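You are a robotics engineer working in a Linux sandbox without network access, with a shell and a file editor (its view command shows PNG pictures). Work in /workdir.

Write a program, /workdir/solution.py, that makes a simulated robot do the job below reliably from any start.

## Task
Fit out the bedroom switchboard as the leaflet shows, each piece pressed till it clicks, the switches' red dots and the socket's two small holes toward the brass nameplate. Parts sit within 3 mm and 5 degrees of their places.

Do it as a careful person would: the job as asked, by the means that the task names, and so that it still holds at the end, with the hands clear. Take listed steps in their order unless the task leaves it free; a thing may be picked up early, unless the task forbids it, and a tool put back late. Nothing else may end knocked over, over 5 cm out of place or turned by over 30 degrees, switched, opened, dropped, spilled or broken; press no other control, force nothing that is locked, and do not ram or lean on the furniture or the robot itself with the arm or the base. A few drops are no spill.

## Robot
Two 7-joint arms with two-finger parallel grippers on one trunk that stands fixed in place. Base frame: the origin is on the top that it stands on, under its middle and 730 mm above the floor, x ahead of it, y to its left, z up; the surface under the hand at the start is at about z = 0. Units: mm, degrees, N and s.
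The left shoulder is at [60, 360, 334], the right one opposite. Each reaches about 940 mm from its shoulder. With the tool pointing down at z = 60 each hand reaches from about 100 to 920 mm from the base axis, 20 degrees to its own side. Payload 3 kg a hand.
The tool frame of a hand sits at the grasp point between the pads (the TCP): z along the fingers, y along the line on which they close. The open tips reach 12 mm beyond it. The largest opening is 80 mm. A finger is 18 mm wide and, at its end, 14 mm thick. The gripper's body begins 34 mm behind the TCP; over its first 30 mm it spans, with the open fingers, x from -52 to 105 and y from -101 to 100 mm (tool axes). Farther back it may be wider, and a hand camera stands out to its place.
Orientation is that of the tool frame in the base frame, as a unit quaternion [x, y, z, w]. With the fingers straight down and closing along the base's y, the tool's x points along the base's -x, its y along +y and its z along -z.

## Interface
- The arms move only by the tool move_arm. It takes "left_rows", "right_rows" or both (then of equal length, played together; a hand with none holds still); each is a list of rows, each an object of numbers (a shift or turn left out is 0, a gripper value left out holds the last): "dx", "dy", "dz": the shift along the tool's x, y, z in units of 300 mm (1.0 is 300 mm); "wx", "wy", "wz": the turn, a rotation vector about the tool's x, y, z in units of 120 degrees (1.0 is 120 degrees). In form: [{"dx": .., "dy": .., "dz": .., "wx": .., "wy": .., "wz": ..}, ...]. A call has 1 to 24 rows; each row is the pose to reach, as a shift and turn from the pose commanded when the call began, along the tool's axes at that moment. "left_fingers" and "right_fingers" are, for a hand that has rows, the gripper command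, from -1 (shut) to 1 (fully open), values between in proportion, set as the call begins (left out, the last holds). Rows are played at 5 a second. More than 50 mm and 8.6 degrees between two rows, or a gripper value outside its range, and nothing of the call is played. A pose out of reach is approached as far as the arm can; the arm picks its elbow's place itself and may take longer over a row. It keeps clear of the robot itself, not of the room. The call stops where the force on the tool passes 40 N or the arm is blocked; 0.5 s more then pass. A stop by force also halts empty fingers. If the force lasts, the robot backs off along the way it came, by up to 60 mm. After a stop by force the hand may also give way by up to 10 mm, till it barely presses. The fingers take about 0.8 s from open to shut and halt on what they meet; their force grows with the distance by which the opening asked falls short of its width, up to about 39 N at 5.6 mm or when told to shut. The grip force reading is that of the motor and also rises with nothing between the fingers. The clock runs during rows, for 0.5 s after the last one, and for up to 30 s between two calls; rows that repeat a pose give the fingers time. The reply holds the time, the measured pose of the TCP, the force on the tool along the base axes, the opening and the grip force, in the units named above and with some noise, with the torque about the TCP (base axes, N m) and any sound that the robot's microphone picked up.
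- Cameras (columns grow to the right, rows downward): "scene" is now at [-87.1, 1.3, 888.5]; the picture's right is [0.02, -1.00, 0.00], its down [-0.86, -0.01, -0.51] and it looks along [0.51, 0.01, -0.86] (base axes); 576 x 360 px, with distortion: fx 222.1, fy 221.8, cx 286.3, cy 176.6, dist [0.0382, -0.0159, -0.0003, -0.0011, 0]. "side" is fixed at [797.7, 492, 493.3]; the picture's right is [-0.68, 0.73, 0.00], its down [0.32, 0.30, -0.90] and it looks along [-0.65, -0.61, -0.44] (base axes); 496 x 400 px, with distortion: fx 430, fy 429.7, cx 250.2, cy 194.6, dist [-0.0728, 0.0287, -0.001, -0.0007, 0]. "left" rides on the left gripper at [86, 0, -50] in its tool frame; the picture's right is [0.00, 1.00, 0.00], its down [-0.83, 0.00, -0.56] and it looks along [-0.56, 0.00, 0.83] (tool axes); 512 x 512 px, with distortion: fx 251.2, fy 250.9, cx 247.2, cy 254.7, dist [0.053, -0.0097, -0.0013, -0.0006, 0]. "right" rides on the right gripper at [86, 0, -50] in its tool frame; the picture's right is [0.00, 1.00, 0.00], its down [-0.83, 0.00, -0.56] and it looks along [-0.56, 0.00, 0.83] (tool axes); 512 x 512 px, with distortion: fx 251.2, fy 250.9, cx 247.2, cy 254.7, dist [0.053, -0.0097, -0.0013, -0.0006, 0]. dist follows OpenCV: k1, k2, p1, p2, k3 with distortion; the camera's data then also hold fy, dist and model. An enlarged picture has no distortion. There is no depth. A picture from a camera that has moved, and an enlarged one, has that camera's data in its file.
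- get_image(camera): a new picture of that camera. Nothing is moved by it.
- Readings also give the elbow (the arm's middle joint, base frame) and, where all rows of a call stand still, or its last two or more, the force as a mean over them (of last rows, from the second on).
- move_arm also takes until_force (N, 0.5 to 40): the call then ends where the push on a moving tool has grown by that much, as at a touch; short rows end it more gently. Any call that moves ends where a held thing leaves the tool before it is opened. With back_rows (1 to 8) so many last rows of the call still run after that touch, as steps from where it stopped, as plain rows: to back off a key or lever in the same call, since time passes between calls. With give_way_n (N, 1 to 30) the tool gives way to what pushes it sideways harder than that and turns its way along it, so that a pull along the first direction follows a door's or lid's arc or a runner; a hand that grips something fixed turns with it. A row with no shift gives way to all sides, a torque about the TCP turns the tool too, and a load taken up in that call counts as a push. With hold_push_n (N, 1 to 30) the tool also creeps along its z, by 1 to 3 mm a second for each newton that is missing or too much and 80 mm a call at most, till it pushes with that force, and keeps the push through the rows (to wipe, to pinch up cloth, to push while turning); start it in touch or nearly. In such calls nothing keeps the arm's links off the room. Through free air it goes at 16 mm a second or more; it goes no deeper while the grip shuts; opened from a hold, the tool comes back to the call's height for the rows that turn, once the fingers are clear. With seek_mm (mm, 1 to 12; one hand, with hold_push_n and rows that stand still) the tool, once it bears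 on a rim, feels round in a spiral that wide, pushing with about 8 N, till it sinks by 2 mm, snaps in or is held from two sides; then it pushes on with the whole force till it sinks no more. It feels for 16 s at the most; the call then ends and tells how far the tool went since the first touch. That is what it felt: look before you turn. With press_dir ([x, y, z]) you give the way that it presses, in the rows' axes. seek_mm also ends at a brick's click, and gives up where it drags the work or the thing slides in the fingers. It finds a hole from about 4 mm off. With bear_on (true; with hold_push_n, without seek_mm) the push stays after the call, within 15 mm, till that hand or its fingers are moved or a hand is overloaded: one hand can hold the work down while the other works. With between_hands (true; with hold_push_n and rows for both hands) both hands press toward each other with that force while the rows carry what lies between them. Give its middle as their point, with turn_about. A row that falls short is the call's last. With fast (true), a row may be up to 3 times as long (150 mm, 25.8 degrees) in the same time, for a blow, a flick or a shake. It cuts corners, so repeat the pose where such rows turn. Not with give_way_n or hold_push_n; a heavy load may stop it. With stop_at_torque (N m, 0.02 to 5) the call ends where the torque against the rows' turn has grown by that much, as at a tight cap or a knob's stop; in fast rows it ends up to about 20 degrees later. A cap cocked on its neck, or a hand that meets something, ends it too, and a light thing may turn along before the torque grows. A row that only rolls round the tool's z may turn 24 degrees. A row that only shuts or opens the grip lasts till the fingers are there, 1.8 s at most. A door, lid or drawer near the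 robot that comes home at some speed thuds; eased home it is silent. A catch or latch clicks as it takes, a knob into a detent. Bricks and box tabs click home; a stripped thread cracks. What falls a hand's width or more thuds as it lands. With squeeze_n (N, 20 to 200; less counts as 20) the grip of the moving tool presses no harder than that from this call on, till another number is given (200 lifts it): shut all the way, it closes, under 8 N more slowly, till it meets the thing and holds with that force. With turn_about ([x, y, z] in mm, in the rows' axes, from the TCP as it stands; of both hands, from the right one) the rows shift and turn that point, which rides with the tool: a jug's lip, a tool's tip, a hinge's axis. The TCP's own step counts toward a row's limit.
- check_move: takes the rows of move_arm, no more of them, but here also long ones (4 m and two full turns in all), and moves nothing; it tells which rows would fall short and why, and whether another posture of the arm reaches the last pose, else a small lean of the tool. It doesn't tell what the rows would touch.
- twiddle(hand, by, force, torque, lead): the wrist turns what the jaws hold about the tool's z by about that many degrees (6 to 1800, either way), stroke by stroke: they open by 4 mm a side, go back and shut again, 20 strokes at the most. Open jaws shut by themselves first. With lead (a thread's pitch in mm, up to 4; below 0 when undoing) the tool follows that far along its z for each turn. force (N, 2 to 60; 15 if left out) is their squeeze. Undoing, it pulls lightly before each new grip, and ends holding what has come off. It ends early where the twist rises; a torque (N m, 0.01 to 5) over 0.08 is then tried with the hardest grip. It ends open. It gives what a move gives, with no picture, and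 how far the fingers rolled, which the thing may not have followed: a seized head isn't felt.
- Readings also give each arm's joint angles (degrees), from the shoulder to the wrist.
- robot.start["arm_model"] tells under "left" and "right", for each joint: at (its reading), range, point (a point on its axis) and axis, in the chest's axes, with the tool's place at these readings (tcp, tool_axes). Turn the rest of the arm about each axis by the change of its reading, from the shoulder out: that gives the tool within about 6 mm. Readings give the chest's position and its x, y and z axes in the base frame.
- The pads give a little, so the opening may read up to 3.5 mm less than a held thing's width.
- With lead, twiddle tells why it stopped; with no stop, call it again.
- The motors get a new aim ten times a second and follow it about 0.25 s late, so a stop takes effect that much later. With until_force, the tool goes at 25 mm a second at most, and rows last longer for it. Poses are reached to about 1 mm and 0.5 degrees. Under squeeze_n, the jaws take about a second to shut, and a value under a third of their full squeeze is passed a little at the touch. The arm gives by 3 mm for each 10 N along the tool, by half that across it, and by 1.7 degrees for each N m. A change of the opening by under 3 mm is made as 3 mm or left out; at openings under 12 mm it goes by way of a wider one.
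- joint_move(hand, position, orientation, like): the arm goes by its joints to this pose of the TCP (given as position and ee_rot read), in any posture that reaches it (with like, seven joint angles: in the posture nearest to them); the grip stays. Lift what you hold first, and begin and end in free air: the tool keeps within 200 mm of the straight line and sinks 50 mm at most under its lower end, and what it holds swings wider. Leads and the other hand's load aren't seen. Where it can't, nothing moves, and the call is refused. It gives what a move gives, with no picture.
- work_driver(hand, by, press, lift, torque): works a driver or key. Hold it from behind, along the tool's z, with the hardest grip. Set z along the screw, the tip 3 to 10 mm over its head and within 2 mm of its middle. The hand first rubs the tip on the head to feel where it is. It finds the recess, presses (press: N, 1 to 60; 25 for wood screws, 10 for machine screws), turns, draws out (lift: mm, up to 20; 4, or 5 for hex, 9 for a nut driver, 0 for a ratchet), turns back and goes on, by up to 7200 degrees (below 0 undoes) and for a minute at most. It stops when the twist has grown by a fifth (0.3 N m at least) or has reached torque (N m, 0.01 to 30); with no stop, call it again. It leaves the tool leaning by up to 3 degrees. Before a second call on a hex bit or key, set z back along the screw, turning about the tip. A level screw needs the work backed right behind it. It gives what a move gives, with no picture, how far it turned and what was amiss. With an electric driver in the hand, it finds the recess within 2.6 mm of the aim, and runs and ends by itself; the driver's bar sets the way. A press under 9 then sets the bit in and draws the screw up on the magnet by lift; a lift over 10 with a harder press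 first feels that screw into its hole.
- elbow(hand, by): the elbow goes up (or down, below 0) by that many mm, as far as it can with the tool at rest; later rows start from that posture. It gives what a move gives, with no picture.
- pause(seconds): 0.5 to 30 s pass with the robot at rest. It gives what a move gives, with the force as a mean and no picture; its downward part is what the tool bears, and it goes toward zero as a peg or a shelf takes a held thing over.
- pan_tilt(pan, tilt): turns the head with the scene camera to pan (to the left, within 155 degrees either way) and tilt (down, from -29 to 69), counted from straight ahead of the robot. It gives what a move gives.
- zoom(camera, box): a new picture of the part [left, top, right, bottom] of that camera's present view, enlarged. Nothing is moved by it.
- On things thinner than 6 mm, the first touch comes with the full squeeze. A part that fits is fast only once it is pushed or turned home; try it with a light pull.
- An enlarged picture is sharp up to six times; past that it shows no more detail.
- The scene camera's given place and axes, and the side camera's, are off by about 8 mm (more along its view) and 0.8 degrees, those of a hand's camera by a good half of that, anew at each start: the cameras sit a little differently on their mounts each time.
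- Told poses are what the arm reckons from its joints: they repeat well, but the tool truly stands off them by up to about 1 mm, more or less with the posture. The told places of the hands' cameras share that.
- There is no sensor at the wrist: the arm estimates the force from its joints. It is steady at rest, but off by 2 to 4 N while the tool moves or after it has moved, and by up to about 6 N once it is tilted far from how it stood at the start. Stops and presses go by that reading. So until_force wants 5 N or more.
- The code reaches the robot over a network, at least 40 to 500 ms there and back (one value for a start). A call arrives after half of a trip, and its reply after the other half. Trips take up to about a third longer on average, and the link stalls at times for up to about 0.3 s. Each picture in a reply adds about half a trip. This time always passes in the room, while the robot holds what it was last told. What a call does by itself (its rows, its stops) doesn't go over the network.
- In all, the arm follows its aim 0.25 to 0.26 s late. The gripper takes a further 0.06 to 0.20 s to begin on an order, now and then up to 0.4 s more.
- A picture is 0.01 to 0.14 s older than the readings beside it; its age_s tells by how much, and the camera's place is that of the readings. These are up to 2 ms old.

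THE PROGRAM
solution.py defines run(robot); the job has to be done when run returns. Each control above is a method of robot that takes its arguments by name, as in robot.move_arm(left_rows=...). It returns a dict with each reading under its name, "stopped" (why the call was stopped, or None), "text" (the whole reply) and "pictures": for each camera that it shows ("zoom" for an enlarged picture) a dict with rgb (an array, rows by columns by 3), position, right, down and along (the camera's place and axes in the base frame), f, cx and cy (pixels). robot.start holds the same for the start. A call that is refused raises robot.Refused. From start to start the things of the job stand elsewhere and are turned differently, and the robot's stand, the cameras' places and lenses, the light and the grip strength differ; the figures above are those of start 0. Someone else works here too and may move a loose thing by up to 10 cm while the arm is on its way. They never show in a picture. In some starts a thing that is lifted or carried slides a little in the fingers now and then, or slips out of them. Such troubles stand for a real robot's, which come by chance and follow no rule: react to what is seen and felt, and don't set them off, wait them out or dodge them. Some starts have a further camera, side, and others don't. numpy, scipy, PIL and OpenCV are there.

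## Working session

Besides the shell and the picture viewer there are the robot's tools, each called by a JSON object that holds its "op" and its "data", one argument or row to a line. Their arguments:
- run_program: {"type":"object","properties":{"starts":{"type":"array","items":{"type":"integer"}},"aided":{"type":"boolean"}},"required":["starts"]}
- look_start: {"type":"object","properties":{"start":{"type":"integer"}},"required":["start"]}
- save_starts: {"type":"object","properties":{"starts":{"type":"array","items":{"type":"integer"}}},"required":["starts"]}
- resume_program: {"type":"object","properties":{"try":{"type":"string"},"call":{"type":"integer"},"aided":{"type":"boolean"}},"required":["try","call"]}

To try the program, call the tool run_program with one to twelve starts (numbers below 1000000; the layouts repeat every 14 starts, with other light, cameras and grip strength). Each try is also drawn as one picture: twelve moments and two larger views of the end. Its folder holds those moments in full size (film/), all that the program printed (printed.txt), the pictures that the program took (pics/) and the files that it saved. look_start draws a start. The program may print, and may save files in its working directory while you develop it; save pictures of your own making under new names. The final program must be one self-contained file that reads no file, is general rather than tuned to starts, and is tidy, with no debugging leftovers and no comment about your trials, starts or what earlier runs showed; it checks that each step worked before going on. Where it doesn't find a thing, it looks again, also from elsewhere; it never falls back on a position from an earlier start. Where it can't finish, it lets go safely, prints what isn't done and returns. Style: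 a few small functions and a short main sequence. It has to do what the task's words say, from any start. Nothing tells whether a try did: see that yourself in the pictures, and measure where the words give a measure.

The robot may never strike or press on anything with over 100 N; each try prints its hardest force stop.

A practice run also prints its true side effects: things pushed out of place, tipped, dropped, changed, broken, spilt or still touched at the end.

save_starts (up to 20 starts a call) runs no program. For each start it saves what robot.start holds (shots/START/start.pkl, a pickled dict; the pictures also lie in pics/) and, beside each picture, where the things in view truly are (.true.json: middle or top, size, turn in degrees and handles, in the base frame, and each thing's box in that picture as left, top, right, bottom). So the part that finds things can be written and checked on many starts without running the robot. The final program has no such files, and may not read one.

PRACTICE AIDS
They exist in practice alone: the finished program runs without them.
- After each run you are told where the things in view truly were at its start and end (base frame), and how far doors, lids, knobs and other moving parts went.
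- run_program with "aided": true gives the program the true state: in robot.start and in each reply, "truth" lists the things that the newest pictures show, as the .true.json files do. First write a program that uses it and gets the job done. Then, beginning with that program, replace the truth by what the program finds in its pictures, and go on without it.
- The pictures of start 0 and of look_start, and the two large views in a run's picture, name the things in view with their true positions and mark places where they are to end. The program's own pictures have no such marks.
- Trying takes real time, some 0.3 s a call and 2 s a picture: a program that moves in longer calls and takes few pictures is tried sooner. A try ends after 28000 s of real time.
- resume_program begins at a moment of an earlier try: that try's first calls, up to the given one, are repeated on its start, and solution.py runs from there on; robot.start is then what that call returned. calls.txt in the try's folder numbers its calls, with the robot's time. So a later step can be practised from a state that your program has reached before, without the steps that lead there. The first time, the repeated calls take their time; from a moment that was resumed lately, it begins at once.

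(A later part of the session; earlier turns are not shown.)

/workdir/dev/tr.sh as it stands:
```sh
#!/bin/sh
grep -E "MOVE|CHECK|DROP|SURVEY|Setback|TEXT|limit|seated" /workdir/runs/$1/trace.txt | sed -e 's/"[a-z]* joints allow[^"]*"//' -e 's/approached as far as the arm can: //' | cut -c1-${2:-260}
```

{"op": "run_program", "data": {
  "starts": [92,93,94,95,96,97,98,99,100,101,102,103],
  "aided": true
}}

```text
start 92: the program ran to its end; ended at 1910 s after 831 calls; force stops 2, the hardest at 51 N; side effects: none; picture: runs/032_start92/film.png
truly, at the start (base frame, mm): empty switchboard middle [214.0, -74.0, 26.0], turned -89.0 degrees; indicator module middle [373.0, 272.0, 26.0], turned -91.0 degrees; bell module middle [202.0, 237.0, 26.0], turned -91.0 degrees; socket module middle [288.0, 284.0, 24.0], turned -91.0 degrees; regulator module middle [286.0, 184.0, 29.0], turned -91.0 degrees; switch module middle [204.0, 306.0, 27.0], turned -91.0 degrees; switch module middle [200.0, 167.0, 27.0], turned 89.0 degrees; switch module middle [371.0, 192.0, 27.0], turned -91.0 degrees; cover frame middle [329.0, -332.0, 21.0], turned -15.0 degrees; fan knob middle [247.0, -409.0, 17.0], turned -105.0 degrees; night light middle [387.0, -445.0, 45.0], turned -105.0 degrees; switchboard leaflet middle [590.0, -77.0, 133.0], turned -90.0 degrees; cover board middle [318.0, -376.0, 13.0], turned -105.0 degrees
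truly, at the end (base frame, mm): empty switchboard middle [214.0, -75.0, 26.0], turned -89.0 degrees; indicator module middle [213.0, 17.0, 50.0], turned 91.0 degrees; bell module middle [215.0, -98.0, 50.0], turned -89.0 degrees; socket module middle [214.0, -41.0, 48.0], turned -89.0 degrees; regulator module middle [216.0, -156.0, 53.0], turned 91.0 degrees; switch module middle [215.0, -75.0, 52.0], turned -89.0 degrees; switch module middle [216.0, -121.0, 51.0], turned -89.0 degrees; switch module middle [213.0, -6.0, 51.0], turned -89.0 degrees; cover frame middle [215.0, -76.0, 57.0], turned -89.0 degrees; fan knob middle [216.0, -156.0, 73.0], turned 17.0 degrees; night light middle [205.0, -40.0, 83.0], turned 91.0 degrees; cover board middle [318.0, -376.0, 13.0], turned -104.0 degrees
[109] Setback: the left hand did not arrive (stopped in row 5 (left hand): the held thing left the tool; the commanded pose is now the measured one).
[240] Setback: the indicator is not where it was.
[338] Setback: the right hand did not arrive (stopped in row 13 (right hand): the held thing left the tool; the commanded pose is now the measured one).
[727] Setback: the frame did not click home.
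[831] The switchboard is fitted out.
[831] views 264 sim 1909s real 4546s cpu 349s

start 93: the program ran to its end; ended at 3147 s after 1236 calls; force stops 0; side effects: none; picture: runs/032_start93/film.png
truly, at the start (base frame, mm): empty switchboard middle [201.0, -74.0, 26.0], turned -93.0 degrees; indicator module middle [380.0, 245.0, 26.0], turned -90.0 degrees; bell module middle [210.0, 205.0, 26.0], turned -90.0 degrees; socket module middle [295.0, 255.0, 24.0], turned -90.0 degrees; regulator module middle [295.0, 155.0, 29.0], turned -90.0 degrees; switch module middle [210.0, 275.0, 27.0], turned -90.0 degrees; switch module middle [210.0, 135.0, 27.0], turned 90.0 degrees; switch module middle [380.0, 165.0, 27.0], turned -90.0 degrees; cover frame middle [299.0, -326.0, 21.0], turned 2.0 degrees; fan knob middle [243.0, -423.0, 17.0], turned -88.0 degrees; night light middle [388.0, -418.0, 45.0], turned -88.0 degrees; switchboard leaflet middle [566.0, 39.0, 133.0], turned -94.0 degrees; cover board middle [301.0, -371.0, 13.0], turned -88.0 degrees
truly, at the end (base frame, mm): empty switchboard middle [201.0, -73.0, 26.0], turned -93.0 degrees; indicator module middle [207.0, 18.0, 50.0], turned -94.0 degrees; bell module middle [200.0, -96.0, 50.0], turned 87.0 degrees; socket module middle [203.0, -39.0, 48.0], turned -93.0 degrees; regulator module middle [196.0, -154.0, 53.0], turned 87.0 degrees; switch module middle [206.0, -5.0, 51.0], turned -93.0 degrees; switch module middle [202.0, -74.0, 51.0], turned -94.0 degrees; switch module middle [199.0, -120.0, 51.0], turned -94.0 degrees; cover frame middle [201.0, -73.0, 57.0], turned 86.0 degrees; fan knob middle [196.0, -154.0, 73.0], turned 57.0 degrees; night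 light middle [361.0, -419.0, 32.0], turned -89.0 degrees; cover board middle [301.0, -371.0, 13.0], turned -88.0 degrees
[346] Setback: the right hand did not arrive (stopped in row 8 (right hand): the held thing left the tool; the commanded pose is now the measured one).
[532] Setback: the left hand did not arrive (stopped in row 7 (left hand): the held thing left the tool; the commanded pose is now the measured one).
[580] Setback: the left hand did not arrive (stopped in row 16 (left hand): the held thing left the tool; the commanded pose is now the measured one).
[718] Setback: the right hand did not arrive (stopped in row 5 (right hand): the held thing left the tool; the commanded pose is now the measured one).
[767] Setback: no light was found.
[822] Setback: no light was found.
[864] Setback: the light is not where it was.
[910] Setback: no light was found.
[966] Setback: no light was found.
[1019] Setback: no light was found.
[1071] Setback: no light was found.
[1125] Setback: no light was found.
[1183] Setback: no light was found.
[1235] Setback: no light was found.
[1236] Not fitted: light.
[1236] views 520 sim 3147s real 6997s cpu 964s

start 94: the program ran to its end; ended at 1390 s after 671 calls; force stops 1, the hardest at 40 N; side effects: none; picture: runs/032_start94/film.png
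truly, at the start (base frame, mm): empty switchboard middle [216.0, -18.0, 26.0], turned -91.0 degrees; indicator module middle [362.0, 324.0, 26.0], turned -82.0 degrees; bell module middle [199.0, 262.0, 26.0], turned -82.0 degrees; socket module middle [276.0, 323.0, 24.0], turned -82.0 degrees; regulator module middle [289.0, 223.0, 29.0], turned -82.0 degrees; switch module middle [189.0, 331.0, 27.0], turned -82.0 degrees; switch module middle [208.0, 192.0, 27.0], turned 98.0 degrees; switch module middle [372.0, 244.0, 27.0], turned -82.0 degrees; cover frame middle [334.0, -254.0, 21.0], turned -8.0 degrees; fan knob middle [260.0, -339.0, 17.0], turned -98.0 degrees; night light middle [404.0, -361.0, 45.0], turned -98.0 degrees; switchboard leaflet middle [590.0, -30.0, 133.0], turned -90.0 degrees; cover board middle [327.0, -299.0, 13.0], turned -98.0 degrees; module board middle [283.0, 273.0, 4.0], turned -82.0 degrees
truly, at the end (base frame, mm): empty switchboard middle [216.0, -19.0, 26.0], turned -91.0 degrees; indicator module middle [218.0, 73.0, 50.0], turned -91.0 degrees; bell module middle [216.0, -42.0, 50.0], turned -91.0 degrees; socket module middle [217.0, 15.0, 48.0], turned -91.0 degrees; regulator module middle [215.0, -100.0, 53.0], turned 89.0 degrees; switch module middle [216.0, -65.0, 51.0], turned -91.0 degrees; switch module middle [217.0, -19.0, 51.0], turned -91.0 degrees; switch module middle [218.0, 50.0, 52.0], turned -90.0 degrees; cover frame middle [216.0, -19.0, 57.0], turned -91.0 degrees; fan knob middle [215.0, -100.0, 73.0], turned 172.0 degrees; night light middle [208.0, 16.0, 83.0], turned 89.0 degrees
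[122] Setback: the socket is not where it was.
[493] Setback: the switch did not click home.
[671] The switchboard is fitted out.
[671] views 213 sim 1390s real 3522s cpu 230s

start 95: the program ran to its end; ended at 1285 s after 662 calls; force stops 0; side effects: none; picture: runs/032_start95/film.png
truly, at the start (base frame, mm): empty switchboard middle [208.0, -68.0, 26.0], turned -92.0 degrees; indicator module middle [373.0, 265.0, 26.0], turned -94.0 degrees; bell module middle [200.0, 238.0, 26.0], turned -94.0 degrees; socket module middle [289.0, 281.0, 24.0], turned -94.0 degrees; regulator module middle [281.0, 182.0, 29.0], turned -94.0 degrees; switch module middle [206.0, 308.0, 27.0], turned -94.0 degrees; switch module middle [195.0, 168.0, 27.0], turned 86.0 degrees; switch module middle [367.0, 185.0, 27.0], turned -94.0 degrees; cover frame middle [299.0, -332.0, 21.0], turned 9.0 degrees; fan knob middle [255.0, -435.0, 17.0], turned -81.0 degrees; night light middle [398.0, -412.0, 45.0], turned -81.0 degrees; switchboard leaflet middle [594.0, -75.0, 133.0], turned -91.0 degrees; cover board middle [306.0, -376.0, 13.0], turned -81.0 degrees
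truly, at the end (base frame, mm): empty switchboard middle [209.0, -69.0, 26.0], turned -92.0 degrees; indicator module middle [212.0, 23.0, 50.0], turned -92.0 degrees; bell module middle [208.0, -92.0, 50.0], turned -92.0 degrees; socket module middle [210.0, -34.0, 48.0], turned -92.0 degrees; regulator module middle [206.0, -149.0, 53.0], turned 88.0 degrees; switch module middle [209.0, -69.0, 51.0], turned -92.0 degrees; switch module middle [211.0, 0.0, 51.0], turned -92.0 degrees; switch module middle [208.0, -115.0, 51.0], turned -92.0 degrees; cover frame middle [209.0, -69.0, 57.0], turned 88.0 degrees; fan knob middle [206.0, -149.0, 73.0], turned 69.0 degrees; night light middle [201.0, -34.0, 83.0], turned 88.0 degrees; cover board middle [306.0, -376.0, 13.0], turned -81.0 degrees
[67] Setback: the socket is not where it was.
[662] The switchboard is fitted out.
[662] views 201 sim 1285s real 3313s cpu 161s

start 96: the program ran to its end; ended at 1961 s after 700 calls; force stops 0; side effects: none; picture: runs/032_start96/film.png
truly, at the start (base frame, mm): empty switchboard middle [220.0, 17.0, 26.0], turned -95.0 degrees; indicator module middle [379.0, 335.0, 26.0], turned -92.0 degrees; bell module middle [208.0, 300.0, 26.0], turned -92.0 degrees; socket module middle [294.0, 348.0, 24.0], turned -92.0 degrees; regulator module middle [292.0, 248.0, 29.0], turned -92.0 degrees; switch module middle [210.0, 370.0, 27.0], turned -92.0 degrees; switch module middle [206.0, 230.0, 27.0], turned 88.0 degrees; switch module middle [377.0, 255.0, 27.0], turned -92.0 degrees; cover frame middle [304.0, -230.0, 21.0], turned -6.0 degrees; fan knob middle [234.0, -318.0, 17.0], turned -96.0 degrees; night light middle [379.0, -333.0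, 45.0], turned -96.0 degrees; switchboard leaflet middle [589.0, 28.0, 133.0], turned -91.0 degrees; cover board middle [299.0, -274.0, 13.0], turned -96.0 degrees; module board middle [293.0, 298.0, 4.0], turned -92.0 degrees
truly, at the end (base frame, mm): empty switchboard middle [220.0, 17.0, 26.0], turned -95.0 degrees; indicator module middle [379.0, 335.0, 26.0], turned -92.0 degrees; bell module middle [208.0, 300.0, 26.0], turned -92.0 degrees; socket module middle [223.0, 52.0, 48.0], turned -95.0 degrees; regulator module middle [210.0, -62.0, 63.0], turned -95.0 degrees; switch module middle [210.0, 370.0, 27.0], turned -92.0 degrees; switch module middle [206.0, 230.0, 27.0], turned 88.0 degrees; switch module middle [377.0, 255.0, 27.0], turned -92.0 degrees; cover frame middle [304.0, -230.0, 21.0], turned -6.0 degrees; fan knob middle [234.0, -318.0, 17.0], turned -96.0 degrees; night light middle [379.0, -333.0, 45.0], turned -96.0 degrees
[60] Setback: the right hand did not arrive (stopped in row 4 (right hand): the held thing left the tool; the commanded pose is now the measured one).
[191] Setback: no regulator was found.
[248] Setback: no regulator was found.
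[301] Setback: no regulator was found.
[359] Setback: no regulator was found.
[415] Setback: no regulator was found.
[470] Setback: no regulator was found.
[527] Setback: no regulator was found.
[587] Setback: no regulator was found.
[642] Setback: no regulator was found.
[699] Setback: no regulator was found.
[700] Not fitted: regulator, indicator, bell, switch, switch, switch, frame, knob, light.
[700] views 394 sim 1961s real 4451s cpu 667s

start 97: the program ran to its end; ended at 1660 s after 806 calls; force stops 0; side effects: none; picture: runs/032_start97/film.png
truly, at the start (base frame, mm): empty switchboard middle [216.0, 21.0, 26.0], turned -101.0 degrees; indicator module middle [373.0, 368.0, 26.0], turned -86.0 degrees; bell module middle [206.0, 316.0, 26.0], turned -86.0 degrees; socket module middle [287.0, 372.0, 24.0], turned -86.0 degrees; regulator module middle [294.0, 272.0, 29.0], turned -86.0 degrees; switch module middle [201.0, 386.0, 27.0], turned -86.0 degrees; switch module middle [211.0, 246.0, 27.0], turned 94.0 degrees; switch module middle [378.0, 288.0, 27.0], turned -86.0 degrees; cover frame middle [313.0, -223.0, 21.0], turned 1.0 degrees; fan knob middle [254.0, -318.0, 17.0], turned -89.0 degrees; night light middle [399.0, -317.0, 45.0], turned -89.0 degrees; switchboard leaflet middle [570.0, 6.0, 133.0], turned -90.0 degrees; cover board middle [313.0, -268.0, 13.0], turned -89.0 degrees; module board middle [291.0, 322.0, 4.0], turned -86.0 degrees
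truly, at the end (base frame, mm): empty switchboard middle [216.0, 20.0, 26.0], turned -101.0 degrees; indicator module middle [234.0, 110.0, 50.0], turned -101.0 degrees; bell module middle [212.0, -3.0, 50.0], turned 79.0 degrees; socket module middle [223.0, 54.0, 48.0], turned -101.0 degrees; regulator module middle [201.0, -59.0, 53.0], turned -101.0 degrees; switch module middle [217.0, 20.0, 51.0], turned -101.0 degrees; switch module middle [208.0, -25.0, 51.0], turned -101.0 degrees; switch module middle [230.0, 88.0, 51.0], turned -100.0 degrees; cover frame middle [216.0, 20.0, 57.0], turned 79.0 degrees; fan knob middle [201.0, -59.0, 73.0], turned 165.0 degrees; night light middle [214.0, 55.0, 83.0], turned 79.0 degrees; module board middle [291.0, 322.0, 4.0], turned -86.0 degrees
[206] Setback: the left hand did not arrive (stopped in row 6 (left hand): the held thing left the tool; the commanded pose is now the measured one).
[231] Setback: no hand can get at the indicator.
[264] Setback: the hand met something on its way down to the indicator.
[292] Setback: no hand can get at the indicator.
[537] Setback: row 1 steps farther than a row can; nothing moved.
[611] Setback: no hand can get at the switch.
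[630] Setback: no hand can get at the switch.
[805] The switchboard is fitted out.
[805] views 291 sim 1660s real 3957s cpu 338s

start 98: the program ran to its end; ended at 1171 s after 640 calls; force stops 0; side effects: none; picture: runs/032_start98/film.png
truly, at the start (base frame, mm): empty switchboard middle [210.0, -84.0, 26.0], turned -91.0 degrees; indicator module middle [380.0, 245.0, 26.0], turned -90.0 degrees; bell module middle [210.0, 205.0, 26.0], turned -90.0 degrees; socket module middle [295.0, 255.0, 24.0], turned -90.0 degrees; regulator module middle [295.0, 155.0, 29.0], turned -90.0 degrees; switch module middle [210.0, 275.0, 27.0], turned -90.0 degrees; switch module middle [210.0, 135.0, 27.0], turned 90.0 degrees; switch module middle [380.0, 165.0, 27.0], turned -90.0 degrees; cover frame middle [306.0, -314.0, 21.0], turned 4.0 degrees; fan knob middle [253.0, -414.0, 17.0], turned -86.0 degrees; night light middle [398.0, -403.0, 45.0], turned -86.0 degrees; switchboard leaflet middle [557.0, -19.0, 133.0], turned -89.0 degrees; cover board middle [309.0, -359.0, 13.0], turned -86.0 degrees
truly, at the end (base frame, mm): empty switchboard middle [211.0, -83.0, 26.0], turned -91.0 degrees; indicator module middle [212.0, 9.0, 50.0], turned -91.0 degrees; bell module middle [211.0, -106.0, 50.0], turned -91.0 degrees; socket module middle [211.0, -48.0, 48.0], turned -91.0 degrees; regulator module middle [210.0, -163.0, 53.0], turned 89.0 degrees; switch module middle [211.0, -83.0, 51.0], turned -91.0 degrees; switch module middle [212.0, -14.0, 51.0], turned -91.0 degrees; switch module middle [210.0, -129.0, 51.0], turned -91.0 degrees; cover frame middle [211.0, -83.0, 57.0], turned 89.0 degrees; fan knob middle [210.0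, -163.0, 73.0], turned 64.0 degrees; night light middle [202.0, -47.0, 83.0], turned 89.0 degrees; cover board middle [309.0, -359.0, 13.0], turned -86.0 degrees
[640] The switchboard is fitted out.
[640] views 202 sim 1170s real 3092s cpu 206s

start 99: the program ran to its end; ended at 2533 s after 1141 calls; force stops 4, the hardest at 80 N; side effects: none; picture: runs/032_start99/film.png
truly, at the start (base frame, mm): empty switchboard middle [209.0, 20.0, 26.0], turned -103.0 degrees; indicator module middle [373.0, 359.0, 26.0], turned -85.0 degrees; bell module middle [207.0, 304.0, 26.0], turned -85.0 degrees; socket module middle [287.0, 362.0, 24.0], turned -85.0 degrees; regulator module middle [296.0, 262.0, 29.0], turned -85.0 degrees; switch module middle [201.0, 374.0, 27.0], turned -85.0 degrees; switch module middle [213.0, 235.0, 27.0], turned 95.0 degrees; switch module middle [380.0, 279.0, 27.0], turned -85.0 degrees; cover frame middle [317.0, -238.0, 21.0], turned 11.0 degrees; fan knob middle [277.0, -343.0, 17.0], turned -79.0 degrees; night light middle [419.0, -315.0, 45.0], turned -79.0 degrees; switchboard leaflet middle [596.0, 38.0, 133.0], turned -91.0 degrees; module board middle [292.0, 312.0, 4.0], turned -85.0 degrees; cover board middle [326.0, -283.0, 13.0], turned -79.0 degrees
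truly, at the end (base frame, mm): empty switchboard middle [209.0, 20.0, 26.0], turned -103.0 degrees; indicator module middle [230.0, 110.0, 50.0], turned 77.0 degrees; bell module middle [204.0, -2.0, 50.0], turned -103.0 degrees; socket module middle [217.0, 54.0, 48.0], turned -103.0 degrees; regulator module middle [191.0, -58.0, 53.0], turned -103.0 degrees; switch module middle [225.0, 87.0, 51.0], turned -103.0 degrees; switch module middle [209.0, 20.0, 51.0], turned -103.0 degrees; switch module middle [199.0, -25.0, 51.0], turned -103.0 degrees; cover frame middle [209.0, 20.0, 57.0], turned 77.0 degrees; fan knob middle [191.0, -58.0, 73.0], turned -142.0 degrees; night light middle [208.0, 55.0, 84.0], turned 77.0 degrees
[165] Setback: the indicator is not where it was.
[430] Setback: the right hand did not arrive (stopped in row 7 (right hand): the held thing left the tool; the commanded pose is now the measured one).
[629] Setback: row 1 steps farther than a row can; nothing moved.
[688] Setback: the left hand did not arrive (stopped in row 16 (left hand): the held thing left the tool; the commanded pose is now the measured one).
[827] Setback: the knob would not go in.
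[896] Setback: the knob would not go in.
[957] Setback: the right hand did not arrive (out of reach).
[1053] Setback: the left hand did not arrive (stopped in row 16 (left hand): the held thing left the tool; the commanded pose is now the measured one).
[1140] The switchboard is fitted out.
[1140] views 345 sim 2532s real 5969s cpu 318s

start 100: the program ran to its end; ended at 965 s after 547 calls; force stops 0; side effects: none; picture: runs/032_start100/film.png
truly, at the start (base frame, mm): empty switchboard middle [220.0, 18.0, 26.0], turned -99.0 degrees; indicator module middle [378.0, 339.0, 26.0], turned -92.0 degrees; bell module middle [207.0, 305.0, 26.0], turned -92.0 degrees; socket module middle [294.0, 352.0, 24.0], turned -92.0 degrees; regulator module middle [290.0, 252.0, 29.0], turned -92.0 degrees; switch module middle [209.0, 375.0, 27.0], turned -92.0 degrees; switch module middle [205.0, 235.0, 27.0], turned 88.0 degrees; switch module middle [375.0, 259.0, 27.0], turned -92.0 degrees; cover frame middle [340.0, -232.0, 21.0], turned -3.0 degrees; fan knob middle [275.0, -323.0, 17.0], turned -93.0 degrees; night light middle [419.0, -332.0, 45.0], turned -93.0 degrees; switchboard leaflet middle [595.0, 21.0, 133.0], turned -91.0 degrees; module board middle [292.0, 302.0, 4.0], turned -92.0 degrees
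truly, at the end (base frame, mm): empty switchboard middle [220.0, 17.0, 26.0], turned -99.0 degrees; indicator module middle [234.0, 108.0, 50.0], turned -99.0 degrees; bell module middle [217.0, -6.0, 51.0], turned -98.0 degrees; socket module middle [225.0, 51.0, 48.0], turned -99.0 degrees; regulator module middle [208.0, -63.0, 53.0], turned -99.0 degrees; switch module middle [214.0, -29.0, 51.0], turned -99.0 degrees; switch module middle [221.0, 17.0, 51.0], turned -98.0 degrees; switch module middle [231.0, 85.0, 51.0], turned -99.0 degrees; cover frame middle [220.0, 17.0, 57.0], turned 81.0 degrees; fan knob middle [208.0, -63.0, 73.0], turned 172.0 degrees; night light middle [217.0, 53.0, 83.0], turned 82.0 degrees
[547] The switchboard is fitted out.
[547] views 169 sim 964s real 2663s cpu 131s

start 101: the program ran to its end; ended at 1165 s after 604 calls; force stops 0; side effects: none; picture: runs/032_start101/film.png
truly, at the start (base frame, mm): empty switchboard middle [202.0, -78.0, 26.0], turned -79.0 degrees; indicator module middle [374.0, 255.0, 26.0], turned -89.0 degrees; bell module middle [205.0, 211.0, 26.0], turned -89.0 degrees; socket module middle [289.0, 263.0, 24.0], turned -89.0 degrees; regulator module middle [291.0, 163.0, 29.0], turned -89.0 degrees; switch module middle [203.0, 280.0, 27.0], turned -89.0 degrees; switch module middle [207.0, 141.0, 27.0], turned 91.0 degrees; switch module middle [376.0, 175.0, 27.0], turned -89.0 degrees; cover frame middle [315.0, -336.0, 21.0], turned 8.0 degrees; fan knob middle [269.0, -438.0, 17.0], turned -82.0 degrees; night light middle [413.0, -418.0, 45.0], turned -82.0 degrees; switchboard leaflet middle [584.0, -76.0, 133.0], turned -90.0 degrees; cover board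 middle [321.0, -380.0, 13.0], turned -82.0 degrees; module board middle [290.0, 213.0, 4.0], turned -89.0 degrees
truly, at the end (base frame, mm): empty switchboard middle [203.0, -77.0, 26.0], turned -79.0 degrees; indicator module middle [186.0, 13.0, 50.0], turned -79.0 degrees; bell module middle [208.0, -100.0, 50.0], turned 101.0 degrees; socket module middle [196.0, -43.0, 48.0], turned -79.0 degrees; regulator module middle [219.0, -156.0, 53.0], turned 101.0 degrees; switch module middle [203.0, -77.0, 51.0], turned -79.0 degrees; switch module middle [190.0, -9.0, 51.0], turned -79.0 degrees; switch module middle [212.0, -122.0, 51.0], turned -79.0 degrees; cover frame middle [203.0, -77.0, 57.0], turned -79.0 degrees; fan knob middle [219.0, -156.0, 73.0], turned -42.0 degrees; night light middle [188.0, -45.0, 83.0], turned 101.0 degrees; cover board middle [321.0, -380.0, 13.0], turned -82.0 degrees
[64] Setback: the right hand did not arrive (out of reach).
[103] Setback: the left hand did not arrive (stopped in row 4 (left hand): the held thing left the tool; the commanded pose is now the measured one).
[526] Setback: the knob is not where it was.
[604] The switchboard is fitted out.
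[604] views 190 sim 1164s real 3088s cpu 157s

start 102: the program ran to its end; ended at 1099 s after 610 calls; force stops 0; side effects: none; picture: runs/032_start102/film.png
truly, at the start (base frame, mm): empty switchboard middle [202.0, -70.0, 26.0], turned -91.0 degrees; indicator module middle [381.0, 284.0, 26.0], turned -90.0 degrees; bell module middle [211.0, 245.0, 26.0], turned -90.0 degrees; socket module middle [296.0, 294.0, 24.0], turned -90.0 degrees; regulator module middle [296.0, 194.0, 29.0], turned -90.0 degrees; switch module middle [211.0, 315.0, 27.0], turned -90.0 degrees; switch module middle [211.0, 175.0, 27.0], turned 90.0 degrees; switch module middle [381.0, 204.0, 27.0], turned -90.0 degrees; cover frame middle [318.0, -340.0, 21.0], turned -2.0 degrees; fan knob middle [255.0, -433.0, 17.0], turned -92.0 degrees; night light middle [400.0, -438.0, 45.0], turned -92.0 degrees; switchboard leaflet middle [590.0, -52.0, 133.0], turned -91.0 degrees; cover board middle [317.0, -385.0, 13.0], turned -92.0 degrees; module board middle [296.0, 244.0, 4.0], turned -90.0 degrees
truly, at the end (base frame, mm): empty switchboard middle [202.0, -70.0, 26.0], turned -91.0 degrees; indicator module middle [204.0, 22.0, 50.0], turned -91.0 degrees; bell module middle [202.0, -94.0, 50.0], turned -91.0 degrees; socket module middle [203.0, -36.0, 48.0], turned -91.0 degrees; regulator module middle [201.0, -151.0, 53.0], turned 89.0 degrees; switch module middle [202.0, -71.0, 52.0], turned -91.0 degrees; switch module middle [346.0, -59.0, 11.0], turned -4.0 degrees; switch module middle [204.0, -2.0, 51.0], turned -91.0 degrees; cover frame middle [318.0, -340.0, 21.0], turned -2.0 degrees; fan knob middle [255.0, -433.0, 17.0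], turned -92.0 degrees; night light middle [400.0, -438.0, 45.0], turned -92.0 degrees; cover board middle [317.0, -385.0, 13.0], turned -92.0 degrees
[10] Setback: the right hand did not arrive (out of reach).
[18] Setback: the right hand did not arrive (out of reach).
[610] Not fitted: switch, frame, knob, light.
[610] views 186 sim 1098s real 2927s cpu 282s

start 103: the program ran to its end; ended at 560 s after 339 calls; force stops 0; side effects: none; picture: runs/032_start103/film.png
truly, at the start (base frame, mm): empty switchboard middle [207.0, -88.0, 26.0], turned -90.0 degrees; indicator module middle [367.0, 252.0, 26.0], turned -86.0 degrees; bell module middle [200.0, 200.0, 26.0], turned -86.0 degrees; socket module middle [281.0, 256.0, 24.0], turned -86.0 degrees; regulator module middle [288.0, 156.0, 29.0], turned -86.0 degrees; switch module middle [195.0, 270.0, 27.0], turned -86.0 degrees; switch module middle [205.0, 130.0, 27.0], turned 94.0 degrees; switch module middle [372.0, 172.0, 27.0], turned -86.0 degrees; cover frame middle [316.0, -351.0, 21.0], turned -8.0 degrees; fan knob middle [243.0, -436.0, 17.0], turned -98.0 degrees; night light middle [387.0, -457.0, 45.0], turned -98.0 degrees; switchboard leaflet middle [554.0, -4.0, 133.0], turned -85.0 degrees; cover board middle [310.0, -395.0, 13.0], turned -98.0 degrees
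truly, at the end (base frame, mm): empty switchboard middle [207.0, -88.0, 26.0], turned -90.0 degrees; indicator module middle [367.0, 252.0, 26.0], turned -86.0 degrees; bell module middle [200.0, 200.0, 26.0], turned -86.0 degrees; socket module middle [206.0, -53.0, 48.0], turned -90.0 degrees; regulator module middle [217.0, -151.0, 73.0], turned 96.0 degrees; switch module middle [195.0, 270.0, 27.0], turned -86.0 degrees; switch module middle [205.0, 130.0, 27.0], turned 94.0 degrees; switch module middle [373.0, 172.0, 27.0], turned -86.0 degrees; cover frame middle [316.0, -351.0, 21.0], turned -8.0 degrees; fan knob middle [243.0, -436.0, 17.0], turned -98.0 degrees; night light middle [387.0, -457.0, 45.0], turned -98.0 degrees; cover board middle [310.0, -395.0, 13.0], turned -98.0 degrees
[339] Not fitted: regulator, indicator, bell, switch, switch, switch, frame, knob, light.
[339] views 126 sim 560s real 1546s cpu 116s
```

```bash
cd /workdir; echo 102; dev/tr.sh 032_start102 200 | sed -e 's/ [0-9]*s \[.*//' | awk 'NR<=7'; echo ...; tail -14 runs/032_start102/trace.txt | cut -c1-170; echo 103; tail -12 runs/032_start103/trace.txt | cut -c1-170; grep -E "DROP|SURVEY" runs/032_start10[23]/trace.txt | cut -c1-200
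```

```text
102
[10 t43]     TEXT ['right hand out of reach, row 1 (row 1: the arm is stretched; short by 41.0 mm and 1.0 degrees)', ] [-20.2, -28.5, -39.2, 153.0, -22.8, 51.9, -11.4] [26.6, 58.0, 17.3, 31.5, -14.5, 
[10 t43] Setback: the right hand did not arrive (out of reach).
[18 t83]     TEXT ['right hand out of reach, row 2 (row 2: the arm is stretched; short by 29.0 mm and 1.0 degrees)', ] [-19.8, -28.4, -39.6, 152.8, -22.8, 52.2, -11.3] [34.8, 61.9, 21.6, 24.9, -19.1, 
[18 t83] Setback: the right hand did not arrive (out of reach).
[74 t224] SURVEY 57s v4-32 socket [297 294  25] t0 (true t0 off 1)
[74 t224] MOVE socket [296.5 293.9   8.8] right w45 yaw 90 lean 15 -> seat 89 lean 15 tilt 0>0
[101 t271] MOVE regulator [295.9 194.2   8. ] left w45 yaw -0 lean 7 -> seat -91 lean 7 tilt 0>0
...
[594 t1072]   v181 pick/look switch sure 0.90 moved [-0.  -0.  -1.6  0.   3.7 -0.1] at [364.8 -60.9   9.3] 175.4
[594 t1072] MOVE switch [364.8 -60.9   9.3] left w45 yaw 175 lean 1 -> [326.8 180.5  17. ] -1 lean 2 tilt 84>84 2s [ 28 -51] [27 15]
[598 t1076]   v182 pick/look switch sure 0.76 moved [ 0.3 -0.1  1.4 -0.2 -3.2  0.1] at [365.1 -61.   10.7] -4.4
[598 t1076]   v182 pick/look switch sure 0.76 moved [ 0.3 -0.1  1.4 -0.2 -3.2  0.1] at [365.1 -61.   10.7] 175.6
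[598 t1076] MOVE switch [365.1 -61.   10.7] left w45 yaw 176 lean 4 -> [326.8 180.5  17. ] -1 lean 2 tilt 87>84 2s [ 39 -36] [27 15]
[602 t1081]   v183 pick/look switch sure 0.74 moved [-0.1  0.3  0.3  0.1 -0.7 -0. ] at [365.  -60.7  11. ] -4.5
[602 t1081]   v183 pick/look switch sure 0.74 moved [-0.1  0.3  0.3  0.1 -0.7 -0. ] at [365.  -60.7  11. ] 175.5
[604 t1085]   v184 pick/look switch sure 0.89 moved [-0.  -0.1 -1.9  0.3  3.8 -0.2] at [365.  -60.8   9.1] -4.7
[604 t1085]   v184 pick/look switch sure 0.89 moved [-0.  -0.1 -1.9  0.3  3.8 -0.2] at [365.  -60.8   9.1] 175.3
[604 t1085] MOVE switch [365.  -60.8   9.1] left w45 yaw 175 lean 1 -> [326.8 180.5  17. ] -1 lean 2 tilt 84>84 2s [ 27 -53] [27 15]
[608 t1090]   v185 pick/look switch sure 0.77 moved [ 0.   0.1  2.  -0.2 -3.3  0.1] at [365.  -60.8  11.1] -4.5
[608 t1090]   v185 pick/look switch sure 0.77 moved [ 0.   0.1  2.  -0.2 -3.3  0.1] at [365.  -60.8  11.1] 175.5
[610 t1098] Not fitted: switch, frame, knob, light.
[610 t1098] views 186 sim 1098s real 2927s cpu 282s
103
[325 t538]   v121 pick/look regulator sure 0.95 moved [ 0.3 -0.2 -0.   0.   0.  -0. ] at [ 215.9 -151.2   52.5] 96.5
[327 t541]   v122 pick/look regulator sure 0.88 moved [-0.3  0.   0.1  0.1  0.1  0. ] at [ 215.6 -151.2   52.5] 96.5
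[327 t541]   v122 pick/look regulator sure 0.92 moved [-0.3  0.   0.  -0.1  0.   0. ] at [ 215.6 -151.2   52.5] -173.5
[327 t541] MOVE regulator [ 215.6 -151.2   52.5] left w45 yaw -174 lean 0 -> seat -89 lean -0 tilt 0>0 0s [ 26 -21] [-13  -6]
[331 t545]   v123 pick/look regulator sure 0.86 moved [ 0.2  0.1  0.1  0.  -0.1  0.1] at [ 215.8 -151.    52.5] -173.4
[331 t545]   v123 pick/look regulator sure 0.98 moved [ 0.   0.1 -0.1  0.   0.1  0.1] at [ 215.6 -151.1   52.4] -83.4
[331 t545] MOVE regulator [ 215.6 -151.1   52.4] left w45 yaw -83 lean -0 -> seat -89 lean -0 tilt 0>0 0s [ 45 -23] [-13  -6]
[335 t549]   v124 pick/look regulator sure 0.95 moved [ 0.2  0.1  0.1  0.  -0.  -0.2] at [ 215.8 -151.    52.5] -83.6
[337 t553]   v125 pick/look regulator sure 0.89 moved [-0.1 -0.1 -0.1  0.   0.   0. ] at [ 215.7 -151.1   52.4] -83.5
[337 t553]   v125 pick/look regulator sure 0.93 moved [-0.1 -0.1 -0.2 -0.1 -0.   0. ] at [ 215.7 -151.1   52.3] 6.5
[339 t560] Not fitted: regulator, indicator, bell, switch, switch, switch, frame, knob, light.
[339 t560] views 126 sim 560s real 1546s cpu 116s
runs/032_start102/trace.txt:[74 t224] SURVEY 57s v4-32 socket [297 294  25] t0 (true t0 off 1)
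runs/032_start102/trace.txt:[119 t301] DROP regulator [227.  -72.3 134.7] row 25 of 35
runs/032_start102/trace.txt:[154 t368] SURVEY 26s v43-61 regulator [380 -38  21] t1 (true t0 off 2)
runs/032_start102/trace.txt:[297 t583] DROP switch [295.1  23.1 136.2] row 12 of 20
runs/032_start102/trace.txt:[323 t646] SURVEY 21s v93-103 switch [212 315  28] t0 (true t0 off 2); switch [422 110  11] t84 (true t84 off 2)
runs/032_start102/trace.txt:[413 t815] SURVEY 25s v118-127 switch [346 -60  11] t84 (true t84 off 1)
runs/032_start103/trace.txt:[49 t134] SURVEY 65s v0-26 socket [281 256  24] t0 (true t0 off 1)
runs/032_start103/trace.txt:[87 t204] DROP regulator [ 213.9 -142.9  135.4] row 29 of 35
runs/032_start103/trace.txt:[141 t302] SURVEY 39s v36-66 regulator [ 217 -151   74] t0 (true t0 off 1)
```

```bash
cd /workdir; ls; wc -l src/*.py; cat src/a_geometry.py src/b_models.py
```

```text
dev
pics
runs
shots
solution.py
src
start0
   84 src/a_geometry.py
  125 src/b_models.py
  260 src/c_vision.py
  198 src/d_arm.py
  179 src/e_plan.py
  471 src/f_job.py
 1317 total
"""Fit out the bedroom switchboard as its leaflet shows.

Every thing is a set of convex shapes whose outline is fitted to the edges in the
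hand cameras' pictures. A piece goes straight to its seat where one hand reaches
both, else by way of a free spot on the table. Lengths are in mm, angles in degrees.
"""
from contextlib import suppress
from copy import copy
from dataclasses import dataclass
from functools import cache
from heapq import heappop, heappush
from itertools import count, product

import cv2
import numpy as np
from numpy.linalg import inv, norm
from scipy.ndimage import median_filter
from scipy.optimize import least_squares
from scipy.spatial import ConvexHull
from scipy.spatial.transform import Rotation


class Setback(Exception):
    """A step did not work out; it may be tried again after a new look."""


# ---------------------------------------------------------------- poses (4 x 4)

def unit(vectors):
    return vectors / (norm(vectors, axis=-1, keepdims=True) + 1e-9)


def rigid(rotation, position):
    T = np.eye(4)
    T[:3, :3], T[:3, 3] = rotation.as_matrix(), position
    return T


def pose(x=0, y=0, z=0, yaw=0, pitch=0):
    return rigid(Rotation.from_euler("ZY", [yaw, pitch], degrees=True), (x, y, z))


def turns(*yaws):
    return [pose(yaw=yaw) for yaw in yaws]


def hand_pose(x, y, z, yaw, lean=0):
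    """Fingers down; a lean points them toward the side that the camera is on."""
    return pose(x, y, z, yaw, 180 + lean)


def twist(v):
    return rigid(Rotation.from_rotvec(v[3:6], degrees=True), v[:3])


def untwist(T):
    return np.r_[T[:3, 3], Rotation.from_matrix(T[:3, :3]).as_rotvec(degrees=True)]


def apply(T, points):
    return np.asarray(points, float) @ T[:3, :3].T + T[:3, 3]


def raised(T, dz):
    return pose(z=dz) @ T


def at_least(T, z):
    return raised(T, max(0, z - T[2, 3]))


def heading(T):
    return np.degrees(np.arctan2(-T[0, 1], T[1, 1]))


def tilt(T):
    return np.degrees(np.arccos(np.clip(T[2, 2], -1, 1)))


def near(A, B, mm, degrees):
    gap = untwist(inv(A) @ B)
    return norm(gap[:3]) <= mm and norm(gap[3:]) <= degrees


# ---------------------------------------------------------------- the things

WHITE, GREY, BLACK = (225, 225, 225), (120, 120, 138), (22, 23, 26)
RED, YELLOW, BRASS = (210, 32, 32), (222, 188, 45), (175, 135, 45)
CREAM, SHADE, COAL = (226, 223, 203), (108, 106, 94), (48, 48, 56)
BROWN, MAHOGANY, GREEN = (118, 80, 46), (66, 32, 30), (30, 135, 50)
MAT, WOOD = (68, 122, 98), (128, 85, 58)


@dataclass(eq=False)
class Shape:
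    """A convex solid or a flat patch."""
    points: np.ndarray
    colour: tuple
    shade: int = 0          # +1: brighter than what lies round it, -1: darker
    weight: float = 1.0     # how far its outline is trusted
    mark: bool = False      # tells its thing from others, so it has to be seen

    def __post_init__(self):
        flat = np.linalg.matrix_rank(self.points - self.points[0], 1e-3) < 3
        self.planes = None if flat else np.unique(ConvexHull(self.points).equations.round(4), axis=0)

    def moved(self, T):
        shape = copy(self)
        shape.points, shape.mark = apply(T, self.points), False
        shape.planes = None if self.planes is None else self.planes @ inv(T)
        return shape


def block(width, depth, low, high, x=0, y=0, radius=0):
    corners = np.array(list(product((-1, 1), repeat=3)))[:, None]
    ball = np.array([d for d in product(range(3), repeat=3) if 1 in d], float)
    ball = radius * unit(ball) if radius else np.zeros((1, 3))
    half = np.array([width, depth, high - low]) / 2 - radius
    return (corners * (half + ball)).reshape(-1, 3) + (x, y, (low + high) / 2)


def lathe(*rings, x=0, y=0):
    a = np.linspace(0, 2 * np.pi, 24, endpoint=False)
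    return np.vstack([np.c_[x + r * np.cos(a), y + r * np.sin(a), 0 * a + z] for r, z in rings])


def module(width, colour, *features, radius=1):
    body = np.vstack([block(width - 3.6, 38.7, 3, 20), block(width - 5.6, 36.7, 0, 0)])
    flange = Shape(block(width, 45, 20, 32, radius=radius), colour, int(colour == WHITE), mark=True)
    return [Shape(body, BLACK, -1), flange, *features]


def frame_bar(width, depth, x, y):
    """One of the cover frame's four bars, which shows best by its top."""
    return [Shape(block(width, depth, 0, 9, x, y), BROWN, weight=0),
            Shape(block(width, depth, 9, 9, x, y), BROWN, mark=True)]


ROCKER = np.vstack([block(18, 0, 32, 36.4, y=-16.9), block(18, 0, 32, 32.9, y=16.9)])
DOT = apply(pose(0, -11.4, 37.1, 90, 6), lathe((3.55, 0), (3.55, -0.7)))
SHAPES = {
    "socket": module(45.2, WHITE, *[Shape(lathe((r, 32), x=x, y=y), SHADE, -1, mark=True)
                                    for r, x, y in ((3, -9.5, -9), (3, 9.5, -9), (4, 0, 12.5))], radius=0),
    "regulator": module(45.2, GREY, Shape(lathe((2.95, 32), (2.95, 41), (2.1, 42)), BRASS, mark=True)),
    "indicator": module(22.3, WHITE, Shape(block(13.8, 25.8, 32, 34.8, radius=0.5), RED, -1, mark=True)),
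    "bell": module(22.3, GREY, Shape(lathe((8, 32), (8, 34.6), (7, 35.5)), YELLOW, mark=True)),
    "switch": module(22.3, WHITE, Shape(ROCKER, WHITE, weight=0), Shape(DOT, RED, -1, mark=True)),
    "frame": [*frame_bar(208.4, 6.5, 0, -26.75), *frame_bar(208.4, 6.5, 0, 26.75),
              *frame_bar(20.8, 60, -114.6, 0), *frame_bar(20.8, 60, 114.6, 0)],
    "knob": [Shape(lathe((14.9, 0), (14.9, 14), (10, 17)), COAL, -1, mark=True), Shape(lathe((4.1, 0)), BLACK, -1)],
    "light": [*[Shape(lathe((1.5, 0), (2.45, 2), (2.45, 15), x=x), BRASS, weight=0.3) for x in (-9.5, 9.5)],
              Shape(block(36.2, 24.2, 15, 37, radius=3.1), WHITE, mark=True),
              Shape(lathe((7.5, 37), (13.3, 52), (13, 59.5), (5, 67)), GREEN, weight=0.5, mark=True)],
}

# The turns of a piece that are easily mistaken for one another, and those with which it fits its seat.
ALIKE = dict.fromkeys(SHAPES, turns(0)) | {"socket": turns(0, 90, 180, 270), "regulator": turns(0, 90),
                                           "switch": turns(0, 180), "knob": [pose(), pose(z=17, pitch=180)]}
SAME = dict.fromkeys(SHAPES, turns(0, 180)) | {"socket": turns(0), "switch": turns(0),
                                               "knob": turns(*range(0, 360, 30))}
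SMALL = [kind for kind in SHAPES if kind != "frame"]
STAND = {"frame": 8, "light": 3}                    # how high their holders lift them
ENTRY = {"frame": 12, "knob": 10, "light": 15}      # how deep they go in (else 20)
CAUGHT = {"frame": 4.5, "knob": 7, "light": 12}     # stopped higher above the seat, they are caught on it (else 17)

# The leaflet's steps: what goes where on the board (x along it, -y toward the nameplate).
STEPS = [("socket", pose(-34.5, 0, 32)), ("regulator", pose(80.5, 0, 32)),
         ("indicator", pose(-92, 0, 32)), ("bell", pose(23, 0, 32)),
         ("switch", pose(-69, 0, 32)), ("switch", pose(0, 0, 32)), ("switch", pose(46, 0, 32)),
         ("frame", pose(0, 0, 52)), ("knob", pose(80.5, 0, 64)), ("light", pose(-34.5, -9, 49))]


@cache
def board_shapes(done):
    """The switchboard with its first few pieces in place."""
    shapes = [Shape(block(290, 110, 0, 18), MAHOGANY, weight=0),
              Shape(block(70, 14, 18.8, 18.8, y=-42.5), YELLOW, 1),
              Shape(block(250, 60, 18, 52), CREAM, 1)]
    for kind, seat in STEPS[done:7]:
        width = np.ptp(SHAPES[kind][0].points[:, 0]) + 1
        shapes.append(Shape(block(width, 39.7, 52, 52, x=seat[0, 3]), SHADE, -1))
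    return shapes + [shape.moved(seat) for kind, seat in STEPS[:done] for shape in SHAPES[kind]]


def cloud(shapes, T=np.eye(4)):
    return apply(T, np.vstack([shape.points for shape in shapes]))


@cache
def middle(kind):
    """A piece's centre of mass."""
    solids = [shape.points for shape in SHAPES[kind] if shape.planes is not None]
    return np.average([(p.min(0) + p.max(0)) / 2 for p in solids], 0, [ConvexHull(p).volume for p in solids])


def grounded(kind, turn):
    """The piece so turned, touching the level z = 0, its middle over the origin."""
    T = rigid(turn, -turn.apply(middle(kind)))
    return raised(T, -cloud(SHAPES[kind], T)[:, 2].min())


@cache
def rests(kind):
    """How a piece can lie on a level top: on its foot, on its head, and on either kind of side."""
    faces = ConvexHull(cloud(SHAPES[kind]) - middle(kind)).equations
    downs = [faces[np.argmax(faces[:, 3] - 100 * (faces[:, :3] @ side < 0.85)), :3] for side in np.eye(3)[::-1]]
    toppled = [grounded(kind, Rotation.align_vectors([(0, 0, -1)], [down])[0]) for down in downs]
    return [pose()] + {"frame": [], "light": toppled[1:], "knob": toppled[:2]}.get(kind, toppled)
```

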